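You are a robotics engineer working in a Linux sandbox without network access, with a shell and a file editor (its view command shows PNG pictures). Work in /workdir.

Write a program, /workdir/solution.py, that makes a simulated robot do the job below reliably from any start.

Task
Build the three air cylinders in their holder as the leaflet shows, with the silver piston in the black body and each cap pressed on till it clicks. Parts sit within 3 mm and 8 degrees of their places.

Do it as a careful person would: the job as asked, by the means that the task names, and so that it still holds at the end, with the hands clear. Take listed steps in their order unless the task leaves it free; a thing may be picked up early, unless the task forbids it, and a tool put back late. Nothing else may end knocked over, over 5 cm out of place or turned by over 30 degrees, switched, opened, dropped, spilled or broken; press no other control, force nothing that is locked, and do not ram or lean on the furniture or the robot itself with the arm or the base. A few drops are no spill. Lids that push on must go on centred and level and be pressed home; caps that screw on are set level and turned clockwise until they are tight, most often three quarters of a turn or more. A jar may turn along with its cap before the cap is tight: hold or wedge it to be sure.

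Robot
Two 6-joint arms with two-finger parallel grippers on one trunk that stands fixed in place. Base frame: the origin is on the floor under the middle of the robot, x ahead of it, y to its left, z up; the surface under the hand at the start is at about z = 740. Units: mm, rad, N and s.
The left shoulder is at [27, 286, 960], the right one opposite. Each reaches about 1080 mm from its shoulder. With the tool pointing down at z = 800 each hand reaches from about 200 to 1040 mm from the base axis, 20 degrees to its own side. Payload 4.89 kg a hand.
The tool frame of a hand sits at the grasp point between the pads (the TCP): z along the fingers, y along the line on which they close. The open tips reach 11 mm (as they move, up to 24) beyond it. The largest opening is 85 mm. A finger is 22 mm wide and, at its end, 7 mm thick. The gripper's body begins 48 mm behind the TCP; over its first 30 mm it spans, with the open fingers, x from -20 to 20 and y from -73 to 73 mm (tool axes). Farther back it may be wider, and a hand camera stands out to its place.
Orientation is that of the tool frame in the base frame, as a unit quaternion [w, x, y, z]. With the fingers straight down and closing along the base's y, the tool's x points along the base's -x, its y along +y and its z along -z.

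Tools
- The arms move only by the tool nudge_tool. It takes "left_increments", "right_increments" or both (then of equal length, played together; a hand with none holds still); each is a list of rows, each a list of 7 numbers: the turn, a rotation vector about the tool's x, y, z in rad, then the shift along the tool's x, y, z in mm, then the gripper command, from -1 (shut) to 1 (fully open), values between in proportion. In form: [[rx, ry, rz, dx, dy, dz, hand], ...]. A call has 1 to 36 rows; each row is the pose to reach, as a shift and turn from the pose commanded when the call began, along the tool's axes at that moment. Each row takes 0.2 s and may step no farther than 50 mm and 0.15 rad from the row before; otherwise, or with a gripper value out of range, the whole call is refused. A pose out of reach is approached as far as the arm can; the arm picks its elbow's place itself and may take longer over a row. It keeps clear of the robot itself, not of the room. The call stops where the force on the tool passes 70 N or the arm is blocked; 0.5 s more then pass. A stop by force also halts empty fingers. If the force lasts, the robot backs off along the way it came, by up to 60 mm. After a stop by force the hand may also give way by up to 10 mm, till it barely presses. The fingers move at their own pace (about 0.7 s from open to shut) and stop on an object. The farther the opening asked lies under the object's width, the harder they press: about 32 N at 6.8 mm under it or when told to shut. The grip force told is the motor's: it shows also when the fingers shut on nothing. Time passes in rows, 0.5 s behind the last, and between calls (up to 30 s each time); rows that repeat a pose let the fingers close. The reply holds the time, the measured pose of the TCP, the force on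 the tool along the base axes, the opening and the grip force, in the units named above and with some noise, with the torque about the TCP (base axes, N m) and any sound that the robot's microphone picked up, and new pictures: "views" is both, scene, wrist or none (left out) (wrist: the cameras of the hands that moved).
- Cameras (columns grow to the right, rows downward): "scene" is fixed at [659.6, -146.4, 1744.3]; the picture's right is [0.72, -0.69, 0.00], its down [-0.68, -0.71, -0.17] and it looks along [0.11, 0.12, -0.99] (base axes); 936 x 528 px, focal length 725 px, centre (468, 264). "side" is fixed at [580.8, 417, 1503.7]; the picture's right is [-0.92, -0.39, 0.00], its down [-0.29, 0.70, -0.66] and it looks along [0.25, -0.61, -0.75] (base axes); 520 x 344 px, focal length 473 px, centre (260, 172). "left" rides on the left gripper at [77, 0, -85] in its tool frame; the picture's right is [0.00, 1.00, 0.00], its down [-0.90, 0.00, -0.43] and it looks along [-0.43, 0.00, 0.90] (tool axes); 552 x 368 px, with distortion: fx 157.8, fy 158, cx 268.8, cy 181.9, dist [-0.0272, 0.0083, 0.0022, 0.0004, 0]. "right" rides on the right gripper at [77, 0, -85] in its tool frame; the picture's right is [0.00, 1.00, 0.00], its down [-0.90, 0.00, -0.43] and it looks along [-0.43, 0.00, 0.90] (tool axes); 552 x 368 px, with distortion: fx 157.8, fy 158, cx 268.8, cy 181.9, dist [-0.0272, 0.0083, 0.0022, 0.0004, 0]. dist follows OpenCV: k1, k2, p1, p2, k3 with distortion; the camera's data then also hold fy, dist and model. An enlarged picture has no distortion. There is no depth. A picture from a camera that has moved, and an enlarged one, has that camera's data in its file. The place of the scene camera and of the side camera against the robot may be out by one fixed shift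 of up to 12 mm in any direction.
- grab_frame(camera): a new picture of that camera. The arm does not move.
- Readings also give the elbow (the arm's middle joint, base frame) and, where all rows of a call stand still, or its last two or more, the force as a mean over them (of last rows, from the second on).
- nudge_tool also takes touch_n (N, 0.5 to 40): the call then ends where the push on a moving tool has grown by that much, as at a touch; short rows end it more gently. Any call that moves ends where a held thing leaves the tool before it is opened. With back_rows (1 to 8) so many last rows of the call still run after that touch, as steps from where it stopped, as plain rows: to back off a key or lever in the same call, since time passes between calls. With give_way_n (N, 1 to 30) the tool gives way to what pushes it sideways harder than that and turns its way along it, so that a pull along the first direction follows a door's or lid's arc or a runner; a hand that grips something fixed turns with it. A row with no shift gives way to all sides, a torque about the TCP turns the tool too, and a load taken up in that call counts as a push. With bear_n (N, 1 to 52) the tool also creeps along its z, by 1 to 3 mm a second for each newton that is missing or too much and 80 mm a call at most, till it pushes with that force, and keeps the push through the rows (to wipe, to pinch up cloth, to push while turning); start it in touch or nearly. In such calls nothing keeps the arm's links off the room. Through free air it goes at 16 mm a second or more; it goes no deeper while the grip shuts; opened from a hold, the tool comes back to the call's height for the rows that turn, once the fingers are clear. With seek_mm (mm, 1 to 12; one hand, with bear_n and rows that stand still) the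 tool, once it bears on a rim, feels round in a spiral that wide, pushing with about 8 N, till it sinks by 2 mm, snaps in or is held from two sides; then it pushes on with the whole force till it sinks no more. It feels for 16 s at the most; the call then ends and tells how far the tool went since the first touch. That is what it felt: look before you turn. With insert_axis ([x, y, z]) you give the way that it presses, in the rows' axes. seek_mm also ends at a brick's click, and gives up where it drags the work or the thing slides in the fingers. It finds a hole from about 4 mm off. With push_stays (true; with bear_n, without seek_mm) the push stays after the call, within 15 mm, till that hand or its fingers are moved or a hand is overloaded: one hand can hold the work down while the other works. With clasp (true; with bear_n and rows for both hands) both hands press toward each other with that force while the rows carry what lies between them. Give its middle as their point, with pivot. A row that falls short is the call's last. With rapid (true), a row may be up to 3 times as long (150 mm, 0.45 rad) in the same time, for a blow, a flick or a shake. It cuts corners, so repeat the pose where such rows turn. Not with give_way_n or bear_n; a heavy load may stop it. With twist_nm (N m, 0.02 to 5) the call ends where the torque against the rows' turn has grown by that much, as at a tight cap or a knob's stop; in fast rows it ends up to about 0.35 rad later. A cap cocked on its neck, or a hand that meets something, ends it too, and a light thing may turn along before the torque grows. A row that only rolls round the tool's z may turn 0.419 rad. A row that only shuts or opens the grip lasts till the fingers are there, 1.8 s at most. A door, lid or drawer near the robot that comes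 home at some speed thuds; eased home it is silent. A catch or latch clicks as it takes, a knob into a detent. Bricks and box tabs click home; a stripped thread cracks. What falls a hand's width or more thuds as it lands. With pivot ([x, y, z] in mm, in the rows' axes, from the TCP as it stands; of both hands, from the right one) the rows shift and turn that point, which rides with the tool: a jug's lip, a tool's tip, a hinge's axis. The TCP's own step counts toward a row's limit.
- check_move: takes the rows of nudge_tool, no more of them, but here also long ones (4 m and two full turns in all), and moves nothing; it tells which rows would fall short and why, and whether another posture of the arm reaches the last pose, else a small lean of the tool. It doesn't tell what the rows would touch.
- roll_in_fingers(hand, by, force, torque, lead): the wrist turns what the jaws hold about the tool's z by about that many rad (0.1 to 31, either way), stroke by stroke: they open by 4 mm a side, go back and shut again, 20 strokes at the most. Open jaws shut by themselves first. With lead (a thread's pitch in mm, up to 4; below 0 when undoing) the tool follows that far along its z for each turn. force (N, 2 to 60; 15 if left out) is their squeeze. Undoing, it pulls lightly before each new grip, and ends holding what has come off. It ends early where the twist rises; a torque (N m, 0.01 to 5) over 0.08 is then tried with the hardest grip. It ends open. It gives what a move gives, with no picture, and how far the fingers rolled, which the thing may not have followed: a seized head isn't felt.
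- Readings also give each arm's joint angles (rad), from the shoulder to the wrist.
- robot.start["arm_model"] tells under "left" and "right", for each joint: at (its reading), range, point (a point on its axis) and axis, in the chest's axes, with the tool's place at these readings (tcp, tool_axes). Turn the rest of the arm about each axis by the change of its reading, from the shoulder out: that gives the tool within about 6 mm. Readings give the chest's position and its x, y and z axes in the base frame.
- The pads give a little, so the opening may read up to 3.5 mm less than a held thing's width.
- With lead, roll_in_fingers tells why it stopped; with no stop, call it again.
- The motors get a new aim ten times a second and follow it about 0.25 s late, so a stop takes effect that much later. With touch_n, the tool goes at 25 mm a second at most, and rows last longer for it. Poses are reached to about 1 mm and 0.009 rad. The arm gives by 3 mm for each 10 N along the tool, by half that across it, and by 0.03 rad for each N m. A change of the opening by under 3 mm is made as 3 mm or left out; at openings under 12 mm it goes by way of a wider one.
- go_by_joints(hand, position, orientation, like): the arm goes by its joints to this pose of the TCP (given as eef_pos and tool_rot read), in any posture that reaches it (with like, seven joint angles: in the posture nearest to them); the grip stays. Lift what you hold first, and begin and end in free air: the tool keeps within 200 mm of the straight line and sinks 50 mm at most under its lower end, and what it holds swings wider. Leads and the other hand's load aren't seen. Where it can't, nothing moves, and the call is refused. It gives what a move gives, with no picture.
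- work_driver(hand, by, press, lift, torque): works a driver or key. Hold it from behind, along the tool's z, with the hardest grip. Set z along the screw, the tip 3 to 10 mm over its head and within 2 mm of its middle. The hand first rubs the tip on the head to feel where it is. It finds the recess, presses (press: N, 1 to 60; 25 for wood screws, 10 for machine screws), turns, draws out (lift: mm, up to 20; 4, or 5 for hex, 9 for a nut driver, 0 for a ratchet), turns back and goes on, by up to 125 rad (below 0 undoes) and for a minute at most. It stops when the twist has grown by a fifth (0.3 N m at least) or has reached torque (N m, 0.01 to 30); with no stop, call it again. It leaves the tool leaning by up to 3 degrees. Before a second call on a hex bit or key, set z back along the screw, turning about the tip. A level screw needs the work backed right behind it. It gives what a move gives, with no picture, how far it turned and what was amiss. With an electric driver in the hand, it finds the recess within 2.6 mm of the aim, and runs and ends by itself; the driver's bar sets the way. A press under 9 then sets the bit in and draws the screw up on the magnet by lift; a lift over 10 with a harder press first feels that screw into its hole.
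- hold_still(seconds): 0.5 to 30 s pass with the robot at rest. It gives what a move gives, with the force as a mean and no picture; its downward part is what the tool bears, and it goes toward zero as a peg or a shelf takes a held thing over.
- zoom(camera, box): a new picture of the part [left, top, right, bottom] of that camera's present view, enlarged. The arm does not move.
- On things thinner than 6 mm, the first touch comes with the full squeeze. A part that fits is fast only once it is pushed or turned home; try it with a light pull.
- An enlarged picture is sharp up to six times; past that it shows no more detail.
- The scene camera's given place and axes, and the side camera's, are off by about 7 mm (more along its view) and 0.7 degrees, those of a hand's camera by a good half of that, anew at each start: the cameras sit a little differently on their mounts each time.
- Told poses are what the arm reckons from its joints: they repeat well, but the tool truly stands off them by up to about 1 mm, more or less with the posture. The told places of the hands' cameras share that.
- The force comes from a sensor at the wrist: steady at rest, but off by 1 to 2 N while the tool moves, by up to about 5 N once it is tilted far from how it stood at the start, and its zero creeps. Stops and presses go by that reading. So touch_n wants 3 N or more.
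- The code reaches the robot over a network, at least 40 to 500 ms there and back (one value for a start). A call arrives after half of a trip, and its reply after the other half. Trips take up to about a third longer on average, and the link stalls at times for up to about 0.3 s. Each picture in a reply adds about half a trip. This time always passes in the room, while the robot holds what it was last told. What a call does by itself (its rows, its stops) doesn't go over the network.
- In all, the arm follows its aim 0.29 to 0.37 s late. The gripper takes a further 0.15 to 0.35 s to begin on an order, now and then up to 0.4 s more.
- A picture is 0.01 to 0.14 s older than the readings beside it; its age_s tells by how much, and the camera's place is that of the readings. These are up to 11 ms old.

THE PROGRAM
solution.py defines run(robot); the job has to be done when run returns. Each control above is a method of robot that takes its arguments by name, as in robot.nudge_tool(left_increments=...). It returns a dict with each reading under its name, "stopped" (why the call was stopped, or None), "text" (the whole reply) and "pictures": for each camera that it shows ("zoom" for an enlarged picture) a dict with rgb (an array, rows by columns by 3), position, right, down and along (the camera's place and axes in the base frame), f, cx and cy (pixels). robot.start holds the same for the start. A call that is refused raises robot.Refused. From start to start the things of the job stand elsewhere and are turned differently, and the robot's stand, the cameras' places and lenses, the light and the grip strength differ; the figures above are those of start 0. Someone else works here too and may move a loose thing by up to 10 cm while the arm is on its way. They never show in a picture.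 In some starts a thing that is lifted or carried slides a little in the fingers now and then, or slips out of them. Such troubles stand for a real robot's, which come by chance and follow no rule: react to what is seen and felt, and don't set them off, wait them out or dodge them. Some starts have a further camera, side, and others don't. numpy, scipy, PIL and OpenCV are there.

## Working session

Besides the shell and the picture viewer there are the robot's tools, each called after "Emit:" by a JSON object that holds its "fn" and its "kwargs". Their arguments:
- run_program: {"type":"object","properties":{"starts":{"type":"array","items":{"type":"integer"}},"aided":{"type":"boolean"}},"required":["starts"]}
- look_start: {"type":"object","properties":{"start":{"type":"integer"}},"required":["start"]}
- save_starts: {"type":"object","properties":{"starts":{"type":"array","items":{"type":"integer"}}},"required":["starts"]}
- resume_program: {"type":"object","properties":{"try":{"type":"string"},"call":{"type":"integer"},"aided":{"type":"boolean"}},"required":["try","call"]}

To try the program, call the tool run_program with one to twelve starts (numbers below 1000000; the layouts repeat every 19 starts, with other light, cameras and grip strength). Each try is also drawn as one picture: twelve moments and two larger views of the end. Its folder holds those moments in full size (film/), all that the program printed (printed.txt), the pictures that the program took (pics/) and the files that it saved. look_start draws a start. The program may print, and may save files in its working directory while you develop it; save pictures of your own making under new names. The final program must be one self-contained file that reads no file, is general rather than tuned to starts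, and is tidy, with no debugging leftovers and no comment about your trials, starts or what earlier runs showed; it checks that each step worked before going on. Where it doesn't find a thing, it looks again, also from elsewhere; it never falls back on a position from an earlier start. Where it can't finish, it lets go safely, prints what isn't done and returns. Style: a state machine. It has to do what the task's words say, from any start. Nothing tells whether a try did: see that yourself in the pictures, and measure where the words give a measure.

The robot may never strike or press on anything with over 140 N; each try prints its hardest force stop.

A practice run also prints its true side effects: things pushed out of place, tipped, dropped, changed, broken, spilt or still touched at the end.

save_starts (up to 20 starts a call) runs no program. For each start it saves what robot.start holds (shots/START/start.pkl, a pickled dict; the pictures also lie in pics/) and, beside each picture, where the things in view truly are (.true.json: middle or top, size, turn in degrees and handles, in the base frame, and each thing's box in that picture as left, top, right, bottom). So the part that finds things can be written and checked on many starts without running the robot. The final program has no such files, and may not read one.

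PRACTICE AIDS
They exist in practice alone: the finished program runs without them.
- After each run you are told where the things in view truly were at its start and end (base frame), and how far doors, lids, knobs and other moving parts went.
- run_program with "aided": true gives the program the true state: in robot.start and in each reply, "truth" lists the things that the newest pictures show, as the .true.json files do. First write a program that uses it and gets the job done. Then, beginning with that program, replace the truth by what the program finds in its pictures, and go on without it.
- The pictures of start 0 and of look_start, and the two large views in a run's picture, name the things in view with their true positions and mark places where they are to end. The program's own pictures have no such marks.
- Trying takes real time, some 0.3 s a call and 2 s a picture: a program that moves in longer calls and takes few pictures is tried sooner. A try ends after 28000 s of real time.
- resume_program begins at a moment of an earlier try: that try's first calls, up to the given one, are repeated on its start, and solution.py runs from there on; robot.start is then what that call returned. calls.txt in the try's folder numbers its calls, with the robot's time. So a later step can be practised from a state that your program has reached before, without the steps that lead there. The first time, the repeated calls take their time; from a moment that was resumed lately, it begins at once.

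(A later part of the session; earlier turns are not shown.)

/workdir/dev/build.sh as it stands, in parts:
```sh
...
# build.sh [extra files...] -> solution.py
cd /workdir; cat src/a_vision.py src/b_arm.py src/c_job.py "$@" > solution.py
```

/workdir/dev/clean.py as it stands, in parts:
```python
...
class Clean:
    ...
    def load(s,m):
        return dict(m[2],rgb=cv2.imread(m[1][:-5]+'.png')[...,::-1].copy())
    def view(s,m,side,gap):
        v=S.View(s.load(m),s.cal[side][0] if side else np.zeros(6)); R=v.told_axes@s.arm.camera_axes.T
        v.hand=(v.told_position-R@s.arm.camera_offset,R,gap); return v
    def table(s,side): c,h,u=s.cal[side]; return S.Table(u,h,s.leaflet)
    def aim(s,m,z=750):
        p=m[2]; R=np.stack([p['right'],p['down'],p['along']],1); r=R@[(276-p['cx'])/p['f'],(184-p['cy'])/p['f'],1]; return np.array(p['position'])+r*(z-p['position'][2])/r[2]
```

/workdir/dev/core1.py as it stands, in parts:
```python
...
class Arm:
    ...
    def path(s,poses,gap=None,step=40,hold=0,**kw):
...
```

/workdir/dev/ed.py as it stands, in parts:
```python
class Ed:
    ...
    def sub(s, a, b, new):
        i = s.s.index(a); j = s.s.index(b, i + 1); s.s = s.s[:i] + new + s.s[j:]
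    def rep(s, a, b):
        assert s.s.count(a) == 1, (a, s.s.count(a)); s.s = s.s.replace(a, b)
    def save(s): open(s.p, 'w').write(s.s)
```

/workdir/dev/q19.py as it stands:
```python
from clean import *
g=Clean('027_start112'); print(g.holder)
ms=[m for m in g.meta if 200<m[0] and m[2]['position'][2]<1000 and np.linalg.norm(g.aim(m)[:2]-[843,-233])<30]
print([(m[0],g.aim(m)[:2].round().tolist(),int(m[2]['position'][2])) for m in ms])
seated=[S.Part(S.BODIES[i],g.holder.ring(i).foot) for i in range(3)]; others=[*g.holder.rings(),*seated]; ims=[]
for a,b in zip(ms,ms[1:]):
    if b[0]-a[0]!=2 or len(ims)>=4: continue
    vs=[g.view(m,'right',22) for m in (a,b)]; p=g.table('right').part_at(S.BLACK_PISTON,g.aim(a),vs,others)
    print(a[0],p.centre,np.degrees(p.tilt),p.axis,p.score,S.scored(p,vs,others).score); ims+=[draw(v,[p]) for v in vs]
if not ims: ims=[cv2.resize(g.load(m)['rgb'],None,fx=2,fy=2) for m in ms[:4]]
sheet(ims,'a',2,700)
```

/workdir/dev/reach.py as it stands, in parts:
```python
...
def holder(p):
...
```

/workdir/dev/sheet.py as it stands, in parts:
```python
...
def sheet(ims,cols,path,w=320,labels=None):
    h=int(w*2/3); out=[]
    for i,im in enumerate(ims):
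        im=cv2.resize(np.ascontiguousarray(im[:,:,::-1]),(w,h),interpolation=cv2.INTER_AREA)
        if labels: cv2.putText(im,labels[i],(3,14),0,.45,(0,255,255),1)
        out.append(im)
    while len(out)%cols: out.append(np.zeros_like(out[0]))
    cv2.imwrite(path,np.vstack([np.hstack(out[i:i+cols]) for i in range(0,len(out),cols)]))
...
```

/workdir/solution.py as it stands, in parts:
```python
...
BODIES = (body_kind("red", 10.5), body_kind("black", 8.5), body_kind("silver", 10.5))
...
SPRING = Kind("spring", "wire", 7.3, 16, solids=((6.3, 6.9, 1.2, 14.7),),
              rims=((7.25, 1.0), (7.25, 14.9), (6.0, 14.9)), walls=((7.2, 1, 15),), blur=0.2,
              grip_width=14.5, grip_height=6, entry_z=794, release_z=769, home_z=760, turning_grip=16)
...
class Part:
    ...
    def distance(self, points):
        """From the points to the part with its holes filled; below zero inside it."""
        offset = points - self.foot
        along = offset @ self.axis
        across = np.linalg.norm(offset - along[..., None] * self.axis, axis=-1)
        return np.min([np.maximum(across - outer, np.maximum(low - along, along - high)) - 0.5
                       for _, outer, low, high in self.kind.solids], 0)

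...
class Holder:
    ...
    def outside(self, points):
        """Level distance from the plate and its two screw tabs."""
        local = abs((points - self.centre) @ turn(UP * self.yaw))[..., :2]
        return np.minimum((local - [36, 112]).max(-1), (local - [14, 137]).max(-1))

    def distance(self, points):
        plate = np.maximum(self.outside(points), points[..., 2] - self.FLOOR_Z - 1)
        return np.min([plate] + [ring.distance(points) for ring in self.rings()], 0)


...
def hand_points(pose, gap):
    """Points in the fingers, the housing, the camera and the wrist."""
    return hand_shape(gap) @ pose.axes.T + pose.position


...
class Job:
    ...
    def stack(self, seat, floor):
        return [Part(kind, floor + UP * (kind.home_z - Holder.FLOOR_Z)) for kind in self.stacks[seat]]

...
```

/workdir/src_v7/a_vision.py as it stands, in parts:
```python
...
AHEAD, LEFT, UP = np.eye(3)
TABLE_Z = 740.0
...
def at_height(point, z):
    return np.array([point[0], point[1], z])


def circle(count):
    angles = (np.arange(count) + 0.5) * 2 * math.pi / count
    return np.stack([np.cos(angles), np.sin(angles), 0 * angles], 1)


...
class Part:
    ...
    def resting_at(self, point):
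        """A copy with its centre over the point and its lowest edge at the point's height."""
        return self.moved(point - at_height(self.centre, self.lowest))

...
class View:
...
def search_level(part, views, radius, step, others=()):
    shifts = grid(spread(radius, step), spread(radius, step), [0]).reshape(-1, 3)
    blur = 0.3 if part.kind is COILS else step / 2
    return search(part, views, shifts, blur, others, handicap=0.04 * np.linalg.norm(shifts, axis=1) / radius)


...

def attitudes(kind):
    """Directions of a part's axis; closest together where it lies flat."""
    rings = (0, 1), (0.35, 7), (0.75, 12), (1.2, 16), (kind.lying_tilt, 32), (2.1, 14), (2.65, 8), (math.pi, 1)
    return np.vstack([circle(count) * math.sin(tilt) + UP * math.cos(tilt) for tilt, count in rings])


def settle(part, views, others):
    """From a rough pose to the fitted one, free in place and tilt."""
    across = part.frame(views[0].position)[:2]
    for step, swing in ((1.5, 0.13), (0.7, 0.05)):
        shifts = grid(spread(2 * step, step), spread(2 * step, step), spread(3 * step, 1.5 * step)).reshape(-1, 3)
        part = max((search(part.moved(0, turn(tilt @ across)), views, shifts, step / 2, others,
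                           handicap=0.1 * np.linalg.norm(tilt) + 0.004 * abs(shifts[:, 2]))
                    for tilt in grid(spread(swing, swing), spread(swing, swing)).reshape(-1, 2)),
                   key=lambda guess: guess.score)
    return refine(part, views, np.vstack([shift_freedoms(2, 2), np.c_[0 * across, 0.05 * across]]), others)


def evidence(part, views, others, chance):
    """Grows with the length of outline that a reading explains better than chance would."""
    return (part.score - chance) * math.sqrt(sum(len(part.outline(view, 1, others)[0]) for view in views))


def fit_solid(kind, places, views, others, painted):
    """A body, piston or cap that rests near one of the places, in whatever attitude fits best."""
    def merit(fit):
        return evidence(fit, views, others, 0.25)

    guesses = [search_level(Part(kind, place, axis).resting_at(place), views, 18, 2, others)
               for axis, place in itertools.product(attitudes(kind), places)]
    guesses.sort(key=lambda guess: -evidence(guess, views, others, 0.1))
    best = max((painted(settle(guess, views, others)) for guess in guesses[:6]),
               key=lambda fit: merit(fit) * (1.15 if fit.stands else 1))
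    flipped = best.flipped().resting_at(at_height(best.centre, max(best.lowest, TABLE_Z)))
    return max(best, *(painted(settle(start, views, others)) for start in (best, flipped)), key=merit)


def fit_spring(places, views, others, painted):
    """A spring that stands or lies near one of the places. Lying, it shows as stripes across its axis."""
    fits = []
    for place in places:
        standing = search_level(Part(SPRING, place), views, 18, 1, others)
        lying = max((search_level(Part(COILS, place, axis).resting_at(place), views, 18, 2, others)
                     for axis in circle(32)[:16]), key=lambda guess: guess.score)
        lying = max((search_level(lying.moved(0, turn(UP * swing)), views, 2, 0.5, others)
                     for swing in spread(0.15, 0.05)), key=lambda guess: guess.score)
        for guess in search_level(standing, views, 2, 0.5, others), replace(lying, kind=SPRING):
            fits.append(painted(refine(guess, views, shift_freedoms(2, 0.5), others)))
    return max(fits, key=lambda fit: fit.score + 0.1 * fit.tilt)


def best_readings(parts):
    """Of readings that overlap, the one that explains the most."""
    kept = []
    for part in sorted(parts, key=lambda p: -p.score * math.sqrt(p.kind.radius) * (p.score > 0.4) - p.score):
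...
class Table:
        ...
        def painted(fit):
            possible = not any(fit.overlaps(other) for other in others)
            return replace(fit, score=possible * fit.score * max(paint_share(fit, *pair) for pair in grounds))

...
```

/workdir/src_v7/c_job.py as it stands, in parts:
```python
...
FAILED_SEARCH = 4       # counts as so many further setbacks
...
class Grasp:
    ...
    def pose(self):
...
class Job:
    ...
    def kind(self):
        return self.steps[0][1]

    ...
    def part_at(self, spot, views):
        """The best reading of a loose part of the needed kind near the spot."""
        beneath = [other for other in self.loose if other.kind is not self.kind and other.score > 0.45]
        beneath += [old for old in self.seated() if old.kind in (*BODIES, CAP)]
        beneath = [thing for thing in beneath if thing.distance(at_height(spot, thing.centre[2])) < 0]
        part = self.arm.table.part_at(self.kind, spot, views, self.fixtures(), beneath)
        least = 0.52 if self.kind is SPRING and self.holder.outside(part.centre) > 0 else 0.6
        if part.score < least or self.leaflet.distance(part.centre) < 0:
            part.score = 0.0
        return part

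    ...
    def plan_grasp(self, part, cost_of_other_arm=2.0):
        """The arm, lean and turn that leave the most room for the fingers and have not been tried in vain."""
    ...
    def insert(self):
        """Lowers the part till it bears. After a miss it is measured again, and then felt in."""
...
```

View /workdir/out/a.png

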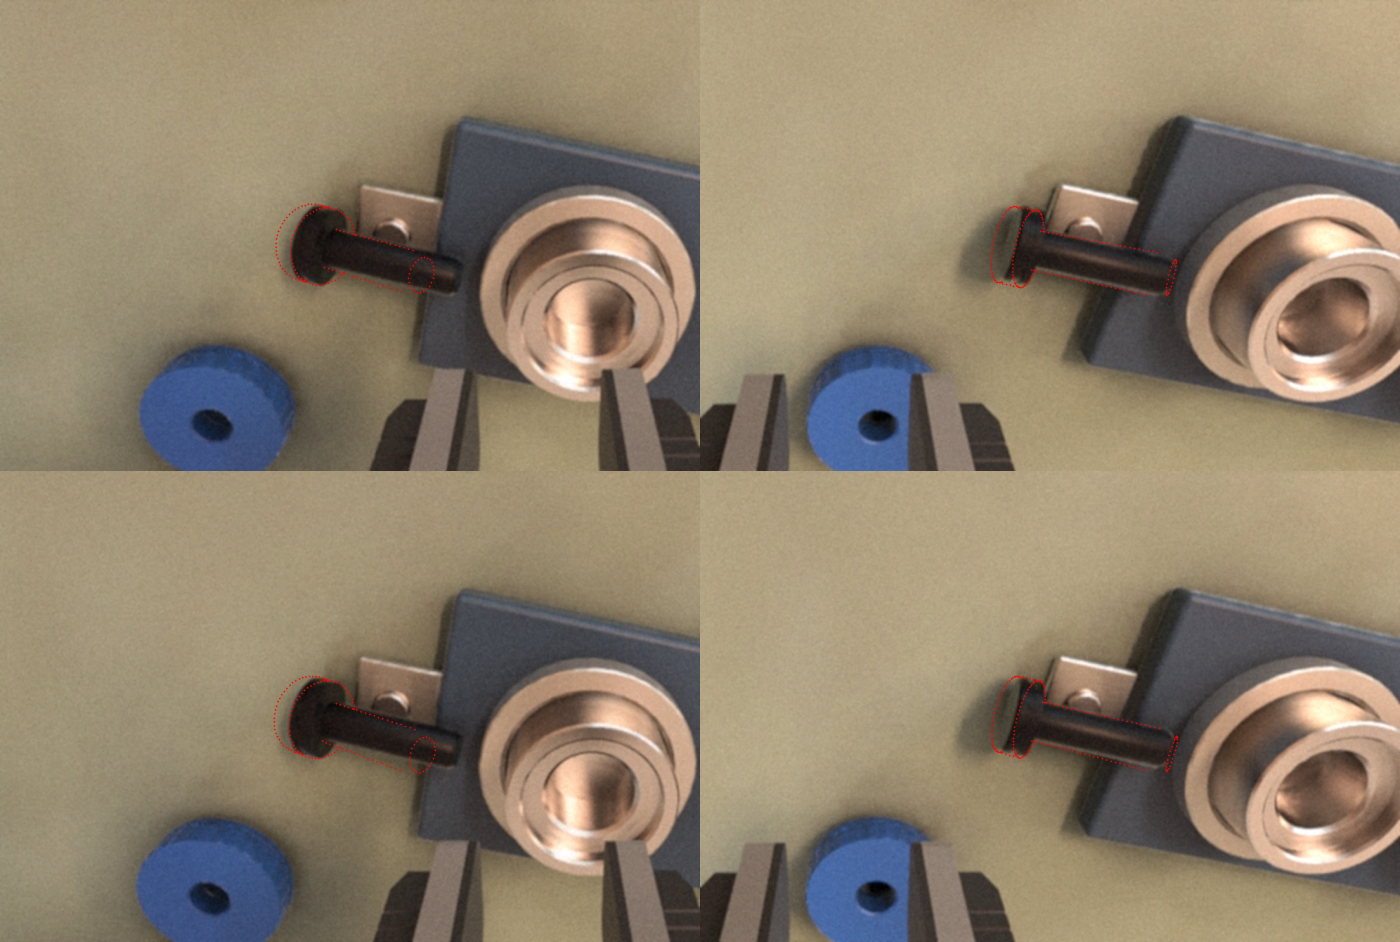

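```bash
cd /workdir; cat > /tmp/e.py <<'EOF'
import sys; sys.path.insert(0,'dev')
from ed import Ed
e=Ed('a_vision.py')
e.sub("def attitudes(kind):","def settle(",'''def attitudes(kind):
    """Two sets of directions for a part's axis: one all round, and one for a part that lies propped up."""
    all_round = (0, 1), (0.35, 7), (0.75, 12), (1.2, 16), (kind.lying_tilt, 32), (2.1, 14), (2.65, 8), (math.pi, 1)
    propped = [(kind.lying_tilt + slope, 36) for slope in (-0.6, -0.4, -0.2, 0.2, 0.4)]
    return [np.vstack([circle(count) * math.sin(tilt) + UP * math.cos(tilt) for tilt, count in rings])
            for rings in (all_round, propped)]


''')
e.sub("    guesses = [search_level(Part(kind, place, axis).resting_at(place), views, 18, 2, others)","def fit_spring(",'''    fits = []
    for axes in attitudes(kind):
        guesses = [search_level(Part(kind, place, axis).resting_at(place), views, 18, 2, others)
                   for axis, place in itertools.product(axes, places)]
        guesses.sort(key=lambda guess: -evidence(guess, views, others, 0.1))
        best = max((painted(settle(guess, views, others)) for guess in guesses[:6]),
                   key=lambda fit: merit(fit) * (1.15 if fit.stands else 1))
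        flipped = best.flipped().resting_at(at_height(best.centre, max(best.lowest, TABLE_Z)))
        fits += [best, *(painted(settle(start, views, others)) for start in (best, flipped))]
        if not 0.35 < max(fits, key=merit).score < 0.65:
            break
    return max(fits, key=merit)


''')
e.save()
EOF
python3 /tmp/e.py; sh dev/build.sh; cd dev; (timeout 150 python3 t4.py c7,c8,c9 "c['kind']!='spring' and (c['run'][-2:],c['n']) in [('33',621),('53',174),('55',305),('34',211),('31',270),('34',69)]" > /tmp/t4c.txt 2>&1 &); time timeout 200 python3 q19.py | tail -2; sleep 10; cut -c1-100 /tmp/t4c.txt | grep -v "\[\]"
```

```text
256 [ 843.41 -232.45  751.77] 80.89432312208454 [-0.04  0.99  0.16] 0.595339188813307 0.6494609332508805
369 [ 843.56 -232.45  751.89] 81.34398018821234 [-0.03  0.99  0.15] 0.6464767736960273 0.6912820946452569
    31 #270 silver piston true  69 got  69 err 1.5 score 0.70  7.3s
    33 #621 cap           true  90 got  87 err 2.2 score 0.61  12.5s
    34 #69 red body      true  33 got  32 err 0.2 score 0.89  8.6s
    34 #211 silver piston true  95 got  96 err 1.4 score 0.68  3.4s
    53 #174 silver piston true  95 got  96 err 1.0 score 0.62  8.5s
    55 #305 black piston  true  99 got  99 err 0.6 score 0.67  2.7s
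silver body [0.85]
real	0m36.273s
user	0m27.028s
sys	0m0.124s
```

```bash
cd /workdir; cat > /tmp/e.py <<'EOF'
import sys; sys.path.insert(0,'dev')
from ed import Ed
e=Ed('c_job.py')
e.rep("""        least = 0.52 if self.kind is SPRING and self.holder.outside(part.centre) > 0 else 0.6
        if part.score < least or""","""        lenient = self.setbacks > FAILED_SEARCH or (self.kind is SPRING and self.holder.outside(part.centre) > 0)
        if part.score < (0.52 if lenient else 0.6) or""")
e.save()
EOF
python3 /tmp/e.py; sh dev/build.sh; awk 'length>120' solution.py; cd dev; cat > q20.py <<'EOF'
from clean import *
g=Clean('027_start112'); j=g.job; j.holder,j.leaflet=g.holder,g.leaflet
j.stacks=[[S.BODIES[0],S.BLACK_PISTON],[S.BODIES[1],S.SILVER_PISTON],[S.BODIES[2]]]; j.steps=j.steps[5:]; j.arm=j.arms[1]; j.arm.table=g.table('right'); j.setbacks=6
ms=[m for m in g.meta if m[0] in (256,258)]; vs=[g.view(m,'right',22) for m in ms]
p=j.part_at(g.aim(ms[0]),vs); print(p.centre,p.score); j.loose=[p,S.Part(S.CAP,np.array([903,-273,740.]),None,.9)]
gr=j.plan_grasp(p,15); print(gr.arm.side,gr.yaw,gr.lean,gr.depth,gr.offset,gr.cost,gr.is_lengthwise,gr.pose.position, g.holder.distance(S.hand_points(gr.pose,gr.width+12)).min(), S.hand_points(gr.pose,gr.width)[:,2].min())
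EOF
timeout 100 python3 q20.py; cd ..; md5sum solution.py
```

```text
[ 843.41 -232.45  751.77] 0.595339188813307
right -1.5287438944563687 0.4 2 0 47.56141767671975 False [ 843.02 -223.22  778.11] -0.07180166772229768 750.5137208849764
706cddaf0c236ba0099989c9976a225f  solution.py
```

Emit:
{"fn": "run_program", "kwargs": {"starts": [116,117,118,119,120,121]}}

```text
start 116: the program ran to its end; ended at 552 s after 322 calls; force stops 0; side effects: none; picture: runs/028_start116/film.png
truly, at the start (base frame, mm): red cylinder body middle [734.0, 193.0, 752.0], turned 169.0 degrees; black piston middle [648.0, 92.0, 760.0], turned -174.0 degrees; return spring middle [861.0, 161.0, 748.0], turned -140.0 degrees; black cylinder body middle [928.0, 178.0, 752.0], turned -88.0 degrees; silver piston middle [931.0, 108.0, 760.0], turned 122.0 degrees; return spring middle [914.0, -282.0, 748.0], turned -45.0 degrees; silver cylinder body middle [834.0, -367.0, 752.0], turned 41.0 degrees; black piston middle [779.0, -231.0, 760.0], turned -52.0 degrees; return spring middle [653.0, -170.0, 748.0], turned 147.0 degrees; blue cylinder cap middle [898.0, 17.0, 747.0], turned -54.0 degrees; blue cylinder cap middle [773.0, -172.0, 747.0], turned -69.0 degrees; blue cylinder cap middle [755.0, 29.0, 747.0], turned 94.0 degrees; folded teal t-shirt middle [796.0, 499.0, 792.0], turned -90.0 degrees; folded teal t-shirt middle [804.0, 499.0, 771.0], turned -89.0 degrees; folded teal t-shirt middle [792.0, 504.0, 750.0], turned -91.0 degrees
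truly, at the end (base frame, mm): red cylinder body middle [840.0, 9.0, 762.0], turned 160.0 degrees; black piston middle [839.0, -130.0, 774.0], turned 167.0 degrees; return spring middle [840.0, -131.0, 768.0], turned -150.0 degrees; black cylinder body middle [840.0, -61.0, 762.0], turned -104.0 degrees; silver piston middle [840.0, -61.0, 774.0], turned 111.0 degrees; return spring middle [841.0, 9.0, 768.0], turned -27.0 degrees; silver cylinder body middle [840.0, -130.0, 762.0], turned 6.0 degrees; black piston middle [840.0, 9.0, 774.0], turned -37.0 degrees; return spring middle [840.0, -60.0, 768.0], turned 114.0 degrees; blue cylinder cap middle [840.0, -130.0, 779.0], turned -55.0 degrees; blue cylinder cap middle [840.0, -61.0, 779.0], turned -63.0 degrees; blue cylinder cap middle [840.0, 9.0, 779.0], turned 95.0 degrees
Setback in align: stopped in row 9 (right hand): the held thing left the tool; the commanded pose is now the measured one
Setback in insert: the silver body is not in the fingers
Setback in align: stopped in row 11 (right hand): the held thing left the tool; the commanded pose is now the measured one
Setback in pick: the spring is no longer where it was
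All three cylinders are built, and each cap clicked.

start 117: the program ran to its end; ended at 449 s after 255 calls; force stops 0; side effects: none; picture: runs/028_start117/film.png
truly, at the start (base frame, mm): red cylinder body middle [713.0, 185.0, 752.0], turned -95.0 degrees; black piston middle [918.0, 62.0, 760.0], turned -121.0 degrees; return spring middle [819.0, 102.0, 748.0], turned 148.0 degrees; black cylinder body middle [828.0, 156.0, 752.0], turned 125.0 degrees; silver piston middle [885.0, -55.0, 760.0], turned 40.0 degrees; return spring middle [720.0, -297.0, 748.0], turned 11.0 degrees; silver cylinder body middle [768.0, -358.0, 752.0], turned 110.0 degrees; black piston middle [921.0, -278.0, 760.0], turned 126.0 degrees; return spring middle [905.0, -339.0, 748.0], turned 157.0 degrees; blue cylinder cap middle [753.0, -20.0, 747.0], turned -30.0 degrees; blue cylinder cap middle [766.0, -188.0, 747.0], turned 58.0 degrees; blue cylinder cap middle [664.0, -158.0, 747.0], turned -42.0 degrees; folded teal t-shirt middle [796.0, 449.0, 792.0], turned -90.0 degrees; folded teal t-shirt middle [804.0, 449.0, 771.0], turned -89.0 degrees; folded teal t-shirt middle [792.0, 454.0, 750.0], turned -91.0 degrees
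truly, at the end (base frame, mm): red cylinder body middle [839.0, -39.0, 762.0], turned -112.0 degrees; black piston middle [840.0, -180.0, 774.0], turned -135.0 degrees; return spring middle [840.0, -180.0, 768.0], turned 121.0 degrees; black cylinder body middle [840.0, -110.0, 762.0], turned 110.0 degrees; silver piston middle [840.0, -110.0, 774.0], turned 37.0 degrees; return spring middle [840.0, -39.0, 768.0], turned 26.0 degrees; silver cylinder body middle [840.0, -180.0, 762.0], turned 121.0 degrees; black piston middle [839.0, -39.0, 774.0], turned 142.0 degrees; return spring middle [840.0, -110.0, 768.0], turned 166.0 degrees; blue cylinder cap middle [840.0, -180.0, 779.0], turned -43.0 degrees; blue cylinder cap middle [839.0, -39.0, 779.0], turned 66.0 degrees; blue cylinder cap middle [840.0, -110.0, 779.0], turned -44.0 degrees
All three cylinders are built, and each cap clicked.

start 118: the program ran to its end; ended at 532 s after 250 calls; force stops 0; side effects: none; picture: runs/028_start118/film.png
truly, at the start (base frame, mm): red cylinder body middle [714.0, -78.0, 752.0], turned 170.0 degrees; black piston middle [806.0, 156.0, 760.0], turned 60.0 degrees; return spring middle [838.0, 115.0, 748.0], turned 25.0 degrees; black cylinder body middle [719.0, 206.0, 752.0], turned 32.0 degrees; silver piston middle [761.0, 112.0, 760.0], turned -180.0 degrees; return spring middle [719.0, 68.0, 748.0], turned 29.0 degrees; silver cylinder body middle [746.0, -294.0, 752.0], turned -135.0 degrees; black piston middle [796.0, -402.0, 760.0], turned 73.0 degrees; return spring middle [624.0, -256.0, 748.0], turned 128.0 degrees; blue cylinder cap middle [762.0, 16.0, 747.0], turned -27.0 degrees; blue cylinder cap middle [729.0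, -220.0, 747.0], turned -109.0 degrees; blue cylinder cap middle [911.0, -7.0, 747.0], turned 34.0 degrees
truly, at the end (base frame, mm): red cylinder body middle [839.0, 10.0, 762.0], turned 171.0 degrees; black piston middle [839.0, 10.0, 774.0], turned 51.0 degrees; return spring middle [840.0, -61.0, 768.0], turned 49.0 degrees; black cylinder body middle [840.0, -61.0, 762.0], turned 13.0 degrees; silver piston middle [840.0, -60.0, 774.0], turned 168.0 degrees; return spring middle [840.0, -130.0, 768.0], turned 23.0 degrees; silver cylinder body middle [839.0, -130.0, 762.0], turned -125.0 degrees; black piston middle [839.0, -130.0, 774.0], turned 91.0 degrees; return spring middle [839.0, 9.0, 768.0], turned 131.0 degrees; blue cylinder cap middle [840.0, -61.0, 779.0], turned -34.0 degrees; blue cylinder cap middle [839.0, 10.0, 779.0], turned -97.0 degrees; blue cylinder cap middle [839.0, -130.0, 779.0], turned 31.0 degrees
All three cylinders are built, and each cap clicked.

start 119: the program ran to its end; ended at 515 s after 241 calls; force stops 0; side effects: none; picture: runs/028_start119/film.png
truly, at the start (base frame, mm): red cylinder body middle [764.0, -131.0, 752.0], turned 70.0 degrees; black piston middle [751.0, 92.0, 760.0], turned 32.0 degrees; return spring middle [791.0, 161.0, 748.0], turned 54.0 degrees; black cylinder body middle [810.0, 87.0, 752.0], turned -115.0 degrees; silver piston middle [892.0, 106.0, 760.0], turned 67.0 degrees; return spring middle [774.0, -289.0, 748.0], turned -99.0 degrees; silver cylinder body middle [910.0, -396.0, 752.0], turned -91.0 degrees; black piston middle [687.0, -378.0, 760.0], turned 41.0 degrees; return spring middle [781.0, -74.0, 748.0], turned -51.0 degrees; blue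 cylinder cap middle [668.0, -61.0, 747.0], turned 50.0 degrees; blue cylinder cap middle [1019.0, -484.0, 747.0], turned 56.0 degrees; blue cylinder cap middle [813.0, 9.0, 747.0], turned 106.0 degrees; folded teal t-shirt middle [796.0, 399.0, 792.0], turned -90.0 degrees; folded teal t-shirt middle [803.0, 399.0, 771.0], turned -89.0 degrees
truly, at the end (base frame, mm): red cylinder body middle [840.0, -91.0, 762.0], turned 106.0 degrees; black piston middle [839.0, -90.0, 774.0], turned 16.0 degrees; return spring middle [840.0, -160.0, 768.0], turned 31.0 degrees; black cylinder body middle [839.0, -159.0, 762.0], turned -131.0 degrees; silver piston middle [840.0, -160.0, 774.0], turned 50.0 degrees; return spring middle [839.0, -89.0, 768.0], turned -86.0 degrees; silver cylinder body middle [839.0, -230.0, 762.0], turned -80.0 degrees; black piston middle [840.0, -230.0, 774.0], turned 51.0 degrees; return spring middle [840.0, -230.0, 768.0], turned -63.0 degrees; blue cylinder cap middle [840.0, -91.0, 779.0], turned 38.0 degrees; blue cylinder cap middle [839.0, -230.0, 779.0], turned 72.0 degrees; blue cylinder cap middle [839.0, -159.0, 779.0], turned 131.0 degrees; folded teal t-shirt middle [796.0, 399.0, 792.0], turned -90.0 degrees
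All three cylinders are built, and each cap clicked.

start 120: the program ran to its end; ended at 473 s after 279 calls; force stops 0; side effects: none; picture: runs/028_start120/film.png
truly, at the start (base frame, mm): red cylinder body middle [760.0, -65.0, 752.0], turned -57.0 degrees; black piston middle [795.0, 80.0, 760.0], turned 24.0 degrees; return spring middle [729.0, 231.0, 748.0], turned -84.0 degrees; black cylinder body middle [783.0, 153.0, 752.0], turned 14.0 degrees; silver piston middle [889.0, -86.0, 760.0], turned -166.0 degrees; return spring middle [931.0, -70.0, 748.0], turned 60.0 degrees; silver cylinder body middle [745.0, -144.0, 752.0], turned -31.0 degrees; black piston middle [686.0, -216.0, 760.0], turned 63.0 degrees; return spring middle [665.0, 46.0, 748.0], turned -14.0 degrees; blue cylinder cap middle [892.0, -286.0, 747.0], turned -49.0 degrees; blue cylinder cap middle [685.0, -316.0, 747.0], turned 50.0 degrees; blue cylinder cap middle [634.0, -113.0, 747.0], turned -179.0 degrees
truly, at the end (base frame, mm): red cylinder body middle [839.0, 10.0, 762.0], turned -18.0 degrees; black piston middle [839.0, 11.0, 774.0], turned 17.0 degrees; return spring middle [840.0, -59.0, 768.0], turned -106.0 degrees; black cylinder body middle [840.0, -59.0, 762.0], turned 2.0 degrees; silver piston middle [840.0, -59.0, 774.0], turned -164.0 degrees; return spring middle [839.0, -130.0, 768.0], turned 56.0 degrees; silver cylinder body middle [839.0, -130.0, 762.0], turned -34.0 degrees; black piston middle [839.0, -130.0, 774.0], turned 64.0 degrees; return spring middle [839.0, 10.0, 768.0], turned -24.0 degrees; blue cylinder cap middle [839.0, -130.0, 779.0], turned -18.0 degrees; blue cylinder cap middle [840.0, -59.0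, 779.0], turned 70.0 degrees; blue cylinder cap middle [839.0, 10.0, 779.0], turned -178.0 degrees
Setback in align: stopped in row 7 (right hand): the held thing left the tool; the commanded pose is now the measured one
All three cylinders are built, and each cap clicked.

start 121: the program ran to its end; ended at 500 s after 248 calls; force stops 0; side effects: none; picture: runs/028_start121/film.png
truly, at the start (base frame, mm): red cylinder body middle [899.0, 103.0, 752.0], turned -99.0 degrees; black piston middle [777.0, 36.0, 760.0], turned 41.0 degrees; return spring middle [920.0, 247.0, 748.0], turned -43.0 degrees; black cylinder body middle [845.0, 227.0, 752.0], turned -35.0 degrees; silver piston middle [896.0, 154.0, 760.0], turned 159.0 degrees; return spring middle [679.0, -75.0, 748.0], turned -22.0 degrees; silver cylinder body middle [742.0, 156.0, 752.0], turned -33.0 degrees; black piston middle [666.0, -247.0, 760.0], turned 97.0 degrees; return spring middle [777.0, -1.0, 748.0], turned 89.0 degrees; blue cylinder cap middle [663.0, 129.0, 747.0], turned 155.0 degrees; blue cylinder cap middle [782.0, -168.0, 747.0], turned 155.0 degrees; blue cylinder cap middle [935.0, 40.0, 747.0], turned 103.0 degrees; folded teal t-shirt middle [796.0, 549.0, 792.0], turned -90.0 degrees; folded teal t-shirt middle [804.0, 549.0, 771.0], turned -89.0 degrees
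truly, at the end (base frame, mm): red cylinder body middle [840.0, 61.0, 762.0], turned -133.0 degrees; black piston middle [840.0, -80.0, 774.0], turned 33.0 degrees; return spring middle [841.0, 60.0, 768.0], turned -66.0 degrees; black cylinder body middle [840.0, -11.0, 762.0], turned -48.0 degrees; silver piston middle [840.0, -12.0, 774.0], turned 150.0 degrees; return spring middle [841.0, -11.0, 768.0], turned -12.0 degrees; silver cylinder body middle [839.0, -80.0, 762.0], turned -48.0 degrees; black piston middle [840.0, 61.0, 774.0], turned 120.0 degrees; return spring middle [840.0, -79.0, 768.0], turned 103.0 degrees; blue cylinder cap middle [840.0, 61.0, 779.0], turned 156.0 degrees; blue cylinder cap middle [840.0, -11.0, 779.0], turned 165.0 degrees; blue cylinder cap middle [839.0, -80.0, 779.0], turned 99.0 degrees
All three cylinders are built, and each cap clicked.
```

View /workdir/runs/028_start116/film.png

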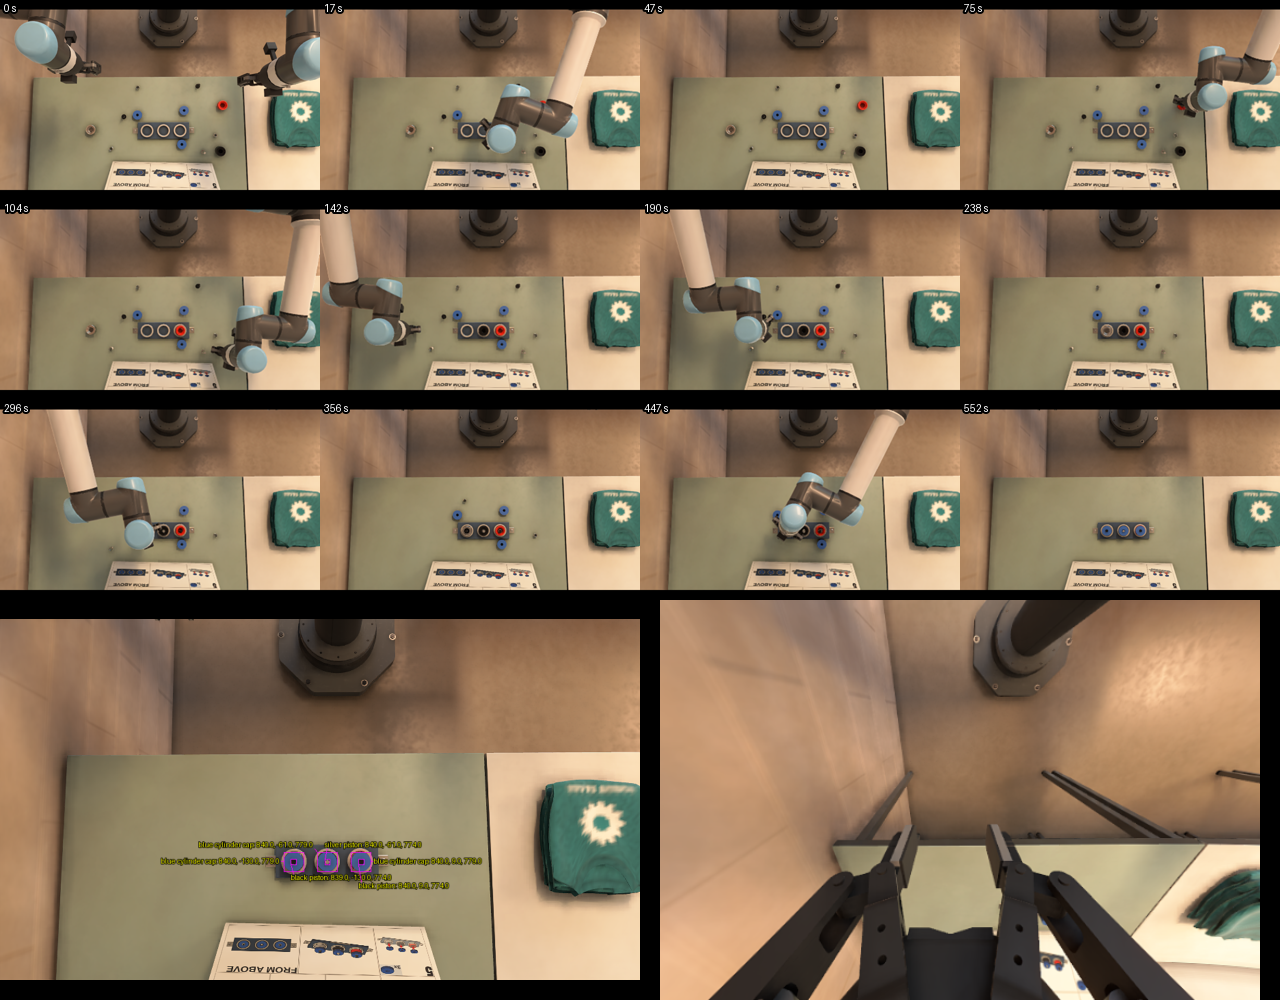

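```bash
cd /workdir; rm -rf src_v8; cp -r src src_v8; md5sum solution.py runs/028_start116/solution.py; grep -n -i -E "truth|debug|trial|open\(|pickle" solution.py
```

```text
706cddaf0c236ba0099989c9976a225f  solution.py
706cddaf0c236ba0099989c9976a225f  runs/028_start116/solution.py
```

Emit:
{"fn": "run_program", "kwargs": {"starts": [122,123,124,125]}}

```text
start 122: the program ran to its end; ended at 504 s after 273 calls; force stops 0; side effects: none; picture: runs/029_start122/film.png
truly, at the start (base frame, mm): red cylinder body middle [769.0, 12.0, 752.0], turned 91.0 degrees; black piston middle [631.0, -66.0, 760.0], turned -112.0 degrees; return spring middle [774.0, -285.0, 748.0], turned 138.0 degrees; black cylinder body middle [702.0, -126.0, 752.0], turned 76.0 degrees; silver piston middle [637.0, -17.0, 760.0], turned -100.0 degrees; return spring middle [855.0, -337.0, 748.0], turned 149.0 degrees; silver cylinder body middle [766.0, -56.0, 752.0], turned 71.0 degrees; black piston middle [917.0, -289.0, 760.0], turned -103.0 degrees; return spring middle [725.0, -192.0, 748.0], turned 65.0 degrees; blue cylinder cap middle [1008.0, 96.0, 747.0], turned 29.0 degrees; blue cylinder cap middle [799.0, -381.0, 747.0], turned 8.0 degrees; blue cylinder cap middle [708.0, -357.0, 747.0], turned -136.0 degrees; folded teal t-shirt middle [796.0, 399.0, 792.0], turned -90.0 degrees; folded teal t-shirt middle [804.0, 399.0, 771.0], turned -89.0 degrees; folded teal t-shirt middle [792.0, 404.0, 750.0], turned -91.0 degrees
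truly, at the end (base frame, mm): red cylinder body middle [840.0, -91.0, 762.0], turned 128.0 degrees; black piston middle [840.0, -91.0, 774.0], turned -120.0 degrees; return spring middle [839.0, -160.0, 768.0], turned 146.0 degrees; black cylinder body middle [839.0, -161.0, 762.0], turned 71.0 degrees; silver piston middle [839.0, -160.0, 774.0], turned -116.0 degrees; return spring middle [840.0, -229.0, 768.0], turned 160.0 degrees; silver cylinder body middle [840.0, -230.0, 762.0], turned 57.0 degrees; black piston middle [840.0, -230.0, 774.0], turned -99.0 degrees; return spring middle [841.0, -91.0, 768.0], turned 63.0 degrees; blue cylinder cap middle [840.0, -230.0, 779.0], turned 0.0 degrees; blue cylinder cap middle [839.0, -161.0, 779.0], turned 24.0 degrees; blue cylinder cap middle [840.0, -91.0, 779.0], turned -118.0 degrees; folded teal t-shirt middle [796.0, 399.0, 792.0], turned -90.0 degrees
Setback in align: the cap has turned too far in the fingers
All three cylinders are built, and each cap clicked.

start 123: the program ran to its end; ended at 671 s after 322 calls; force stops 0; side effects: none; picture: runs/029_start123/film.png
truly, at the start (base frame, mm): red cylinder body middle [951.0, 248.0, 752.0], turned 99.0 degrees; black piston middle [788.0, 185.0, 760.0], turned -91.0 degrees; return spring middle [763.0, 70.0, 748.0], turned -50.0 degrees; black cylinder body middle [683.0, -44.0, 752.0], turned -12.0 degrees; silver piston middle [1004.0, 180.0, 760.0], turned 4.0 degrees; return spring middle [795.0, -361.0, 748.0], turned -15.0 degrees; silver cylinder body middle [907.0, -187.0, 752.0], turned -170.0 degrees; black piston middle [839.0, 102.0, 760.0], turned -71.0 degrees; return spring middle [842.0, -320.0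, 748.0], turned 48.0 degrees; blue cylinder cap middle [790.0, -208.0, 747.0], turned -75.0 degrees; blue cylinder cap middle [704.0, -111.0, 747.0], turned -29.0 degrees; blue cylinder cap middle [659.0, -226.0, 747.0], turned -74.0 degrees; folded teal t-shirt middle [796.0, 499.0, 792.0], turned -90.0 degrees; folded teal t-shirt middle [804.0, 499.0, 771.0], turned -89.0 degrees; folded teal t-shirt middle [792.0, 504.0, 750.0], turned -91.0 degrees
truly, at the end (base frame, mm): red cylinder body middle [839.0, 9.0, 762.0], turned 88.0 degrees; black piston middle [840.0, -129.0, 774.0], turned -109.0 degrees; return spring middle [838.0, 8.0, 768.0], turned -55.0 degrees; black cylinder body middle [839.0, -60.0, 762.0], turned -18.0 degrees; silver piston middle [839.0, -60.0, 774.0], turned -14.0 degrees; return spring middle [840.0, -129.0, 768.0], turned -1.0 degrees; silver cylinder body middle [840.0, -130.0, 762.0], turned -167.0 degrees; black piston middle [839.0, 9.0, 774.0], turned -75.0 degrees; return spring middle [839.0, -60.0, 768.0], turned 58.0 degrees; blue cylinder cap middle [840.0, -130.0, 779.0], turned -71.0 degrees; blue cylinder cap middle [839.0, 9.0, 779.0], turned -25.0 degrees; blue cylinder cap middle [839.0, -60.0, 779.0], turned -67.0 degrees
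Setback in align: stopped in row 6 (left hand): the held thing left the tool; the commanded pose is now the measured one
All three cylinders are built, and each cap clicked.

start 124: the program ran to its end; ended at 504 s after 291 calls; force stops 0; side effects: none; picture: runs/029_start124/film.png
truly, at the start (base frame, mm): red cylinder body middle [928.0, 10.0, 752.0], turned -65.0 degrees; black piston middle [773.0, 101.0, 760.0], turned -153.0 degrees; return spring middle [892.0, -63.0, 748.0], turned -125.0 degrees; black cylinder body middle [720.0, 23.0, 752.0], turned -3.0 degrees; silver piston middle [887.0, 111.0, 760.0], turned 82.0 degrees; return spring middle [918.0, -413.0, 748.0], turned 143.0 degrees; silver cylinder body middle [901.0, -206.0, 752.0], turned -70.0 degrees; black piston middle [663.0, -219.0, 760.0], turned -168.0 degrees; return spring middle [929.0, -42.0, 748.0], turned 177.0 degrees; blue cylinder cap middle [691.0, -47.0, 747.0], turned 8.0 degrees; blue cylinder cap middle [906.0, -275.0, 747.0], turned 129.0 degrees; blue cylinder cap middle [776.0, -107.0, 747.0], turned 175.0 degrees; folded teal t-shirt middle [796.0, 449.0, 792.0], turned -90.0 degrees; folded teal t-shirt middle [804.0, 449.0, 771.0], turned -89.0 degrees; folded teal t-shirt middle [792.0, 454.0, 750.0], turned -91.0 degrees
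truly, at the end (base frame, mm): red cylinder body middle [839.0, -40.0, 762.0], turned -16.0 degrees; black piston middle [839.0, -39.0, 774.0], turned -161.0 degrees; black cylinder body middle [840.0, -111.0, 762.0], turned -14.0 degrees; silver piston middle [840.0, -110.0, 774.0], turned 56.0 degrees; return spring middle [840.0, -39.0, 768.0], turned 176.0 degrees; silver cylinder body middle [840.0, -180.0, 762.0], turned -66.0 degrees; black piston middle [840.0, -180.0, 774.0], turned -169.0 degrees; blue cylinder cap middle [839.0, -40.0, 779.0], turned 7.0 degrees; blue cylinder cap middle [840.0, -111.0, 779.0], turned 141.0 degrees; blue cylinder cap middle [840.0, -180.0, 779.0], turned 177.0 degrees
Setback in pick: the red body is no longer where it was
Setback in align: the silver piston has turned too far in the fingers
All three cylinders are built, and each cap clicked.

start 125: the program ran to its end; ended at 498 s after 285 calls; force stops 0; side effects: none; picture: runs/029_start125/film.png
truly, at the start (base frame, mm): red cylinder body middle [753.0, -29.0, 752.0], turned -22.0 degrees; black piston middle [910.0, -246.0, 760.0], turned 27.0 degrees; return spring middle [834.0, 10.0, 748.0], turned -15.0 degrees; black cylinder body middle [900.0, -20.0, 752.0], turned 170.0 degrees; silver piston middle [702.0, 53.0, 760.0], turned 58.0 degrees; return spring middle [725.0, -210.0, 748.0], turned 43.0 degrees; silver cylinder body middle [805.0, -349.0, 752.0], turned -98.0 degrees; black piston middle [747.0, -173.0, 760.0], turned -95.0 degrees; return spring middle [752.0, -336.0, 748.0], turned 117.0 degrees; blue cylinder cap middle [720.0, 101.0, 747.0], turned -90.0 degrees; blue cylinder cap middle [1007.0, -411.0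, 747.0], turned -77.0 degrees; blue cylinder cap middle [676.0, -219.0, 747.0], turned 169.0 degrees; folded teal t-shirt middle [796.0, 399.0, 792.0], turned -90.0 degrees; folded teal t-shirt middle [803.0, 399.0, 771.0], turned -89.0 degrees; folded teal t-shirt middle [791.0, 404.0, 750.0], turned -91.0 degrees
truly, at the end (base frame, mm): red cylinder body middle [840.0, -89.0, 762.0], turned -29.0 degrees; black piston middle [840.0, -89.0, 774.0], turned 37.0 degrees; return spring middle [840.0, -230.0, 768.0], turned -51.0 degrees; black cylinder body middle [840.0, -160.0, 762.0], turned 165.0 degrees; silver piston middle [840.0, -160.0, 774.0], turned 41.0 degrees; return spring middle [840.0, -89.0, 768.0], turned 60.0 degrees; silver cylinder body middle [839.0, -230.0, 762.0], turned -165.0 degrees; black piston middle [839.0, -230.0, 774.0], turned -102.0 degrees; return spring middle [840.0, -160.0, 768.0], turned 123.0 degrees; blue cylinder cap middle [840.0, -89.0, 779.0], turned -107.0 degrees; blue cylinder cap middle [839.0, -230.0, 779.0], turned -61.0 degrees; blue cylinder cap middle [840.0, -160.0, 779.0], turned 169.0 degrees; folded teal t-shirt middle [796.0, 399.0, 792.0], turned -90.0 degrees
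Setback in align: stopped in row 7 (right hand): the held thing left the tool; the commanded pose is now the measured one
All three cylinders are built, and each cap clicked.
```

```bash
cd /workdir/dev; cat > q21.py <<'EOF'
from logs import *
import json, glob
fs=sorted(f for f in glob.glob('/workdir/runs/029_start124/pics/*.json') if 'true' not in f); out=[]
for f in fs:
    p=json.load(open(f)); R=np.stack([p['right'],p['down'],p['along']],1); r=R@[(276-p['cx'])/p['f'],(184-p['cy'])/p['f'],1]; a=np.array(p['position'])+r*(780-p['position'][2])/r[2]
    if p['position'][2]<1000 and abs(a[0]-840)<15 and min(abs(a[1]-y) for y in (-40,-110,-180))<12: out.append(f)
ims=[cv2.imread(f[:-5]+'.png')[...,::-1].copy() for f in out[-12:]]; print([f.split('/')[-1][:3] for f in out[-12:]])
sheet(ims,'a',4,380)
EOF
python3 q21.py; cd ..; md5sum solution.py
```

```text
['230', '237', '247', '254', '264', '271', '282', '290', '301', '309', '320', '329']
706cddaf0c236ba0099989c9976a225f  solution.py
```

View /workdir/out/a.png

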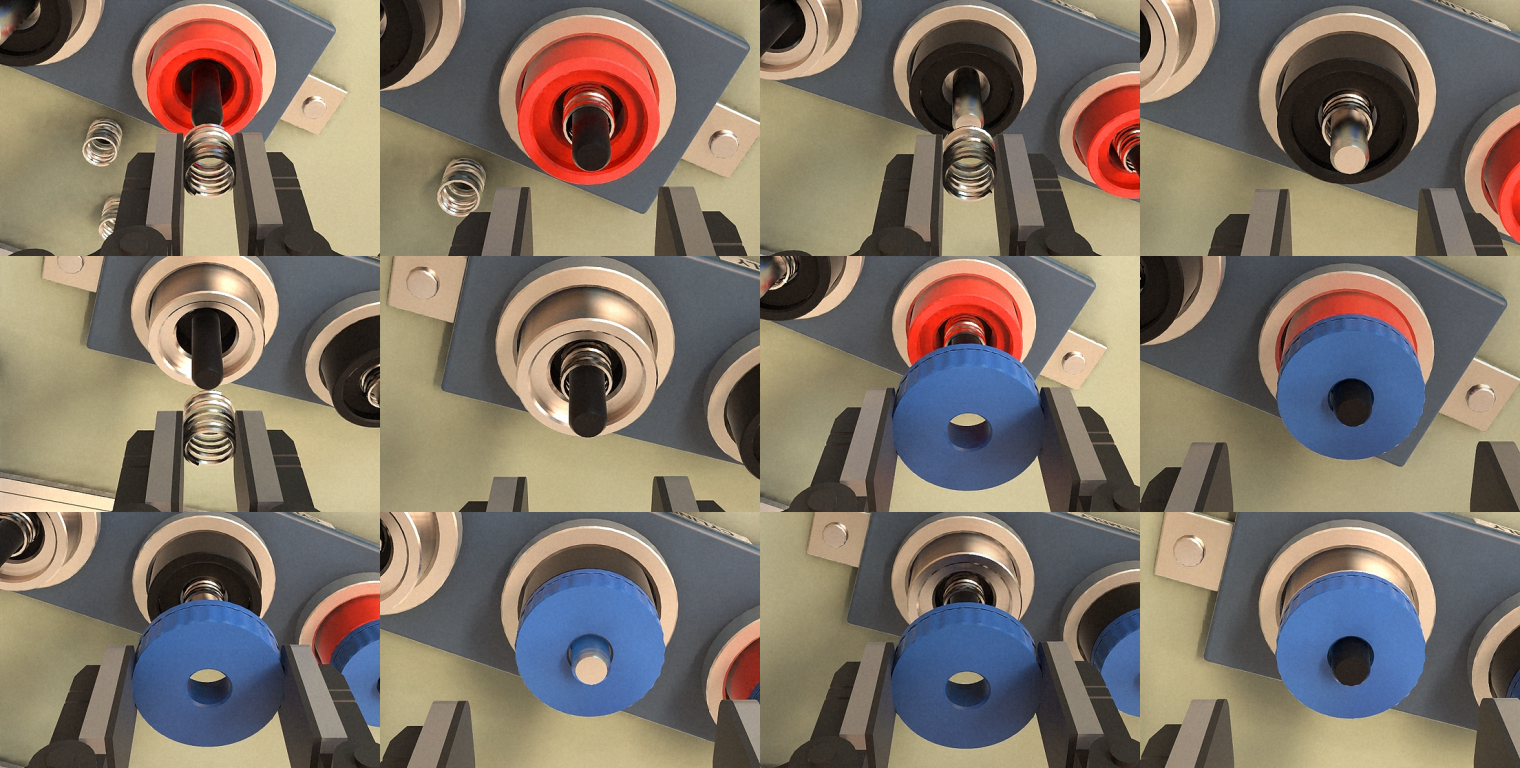

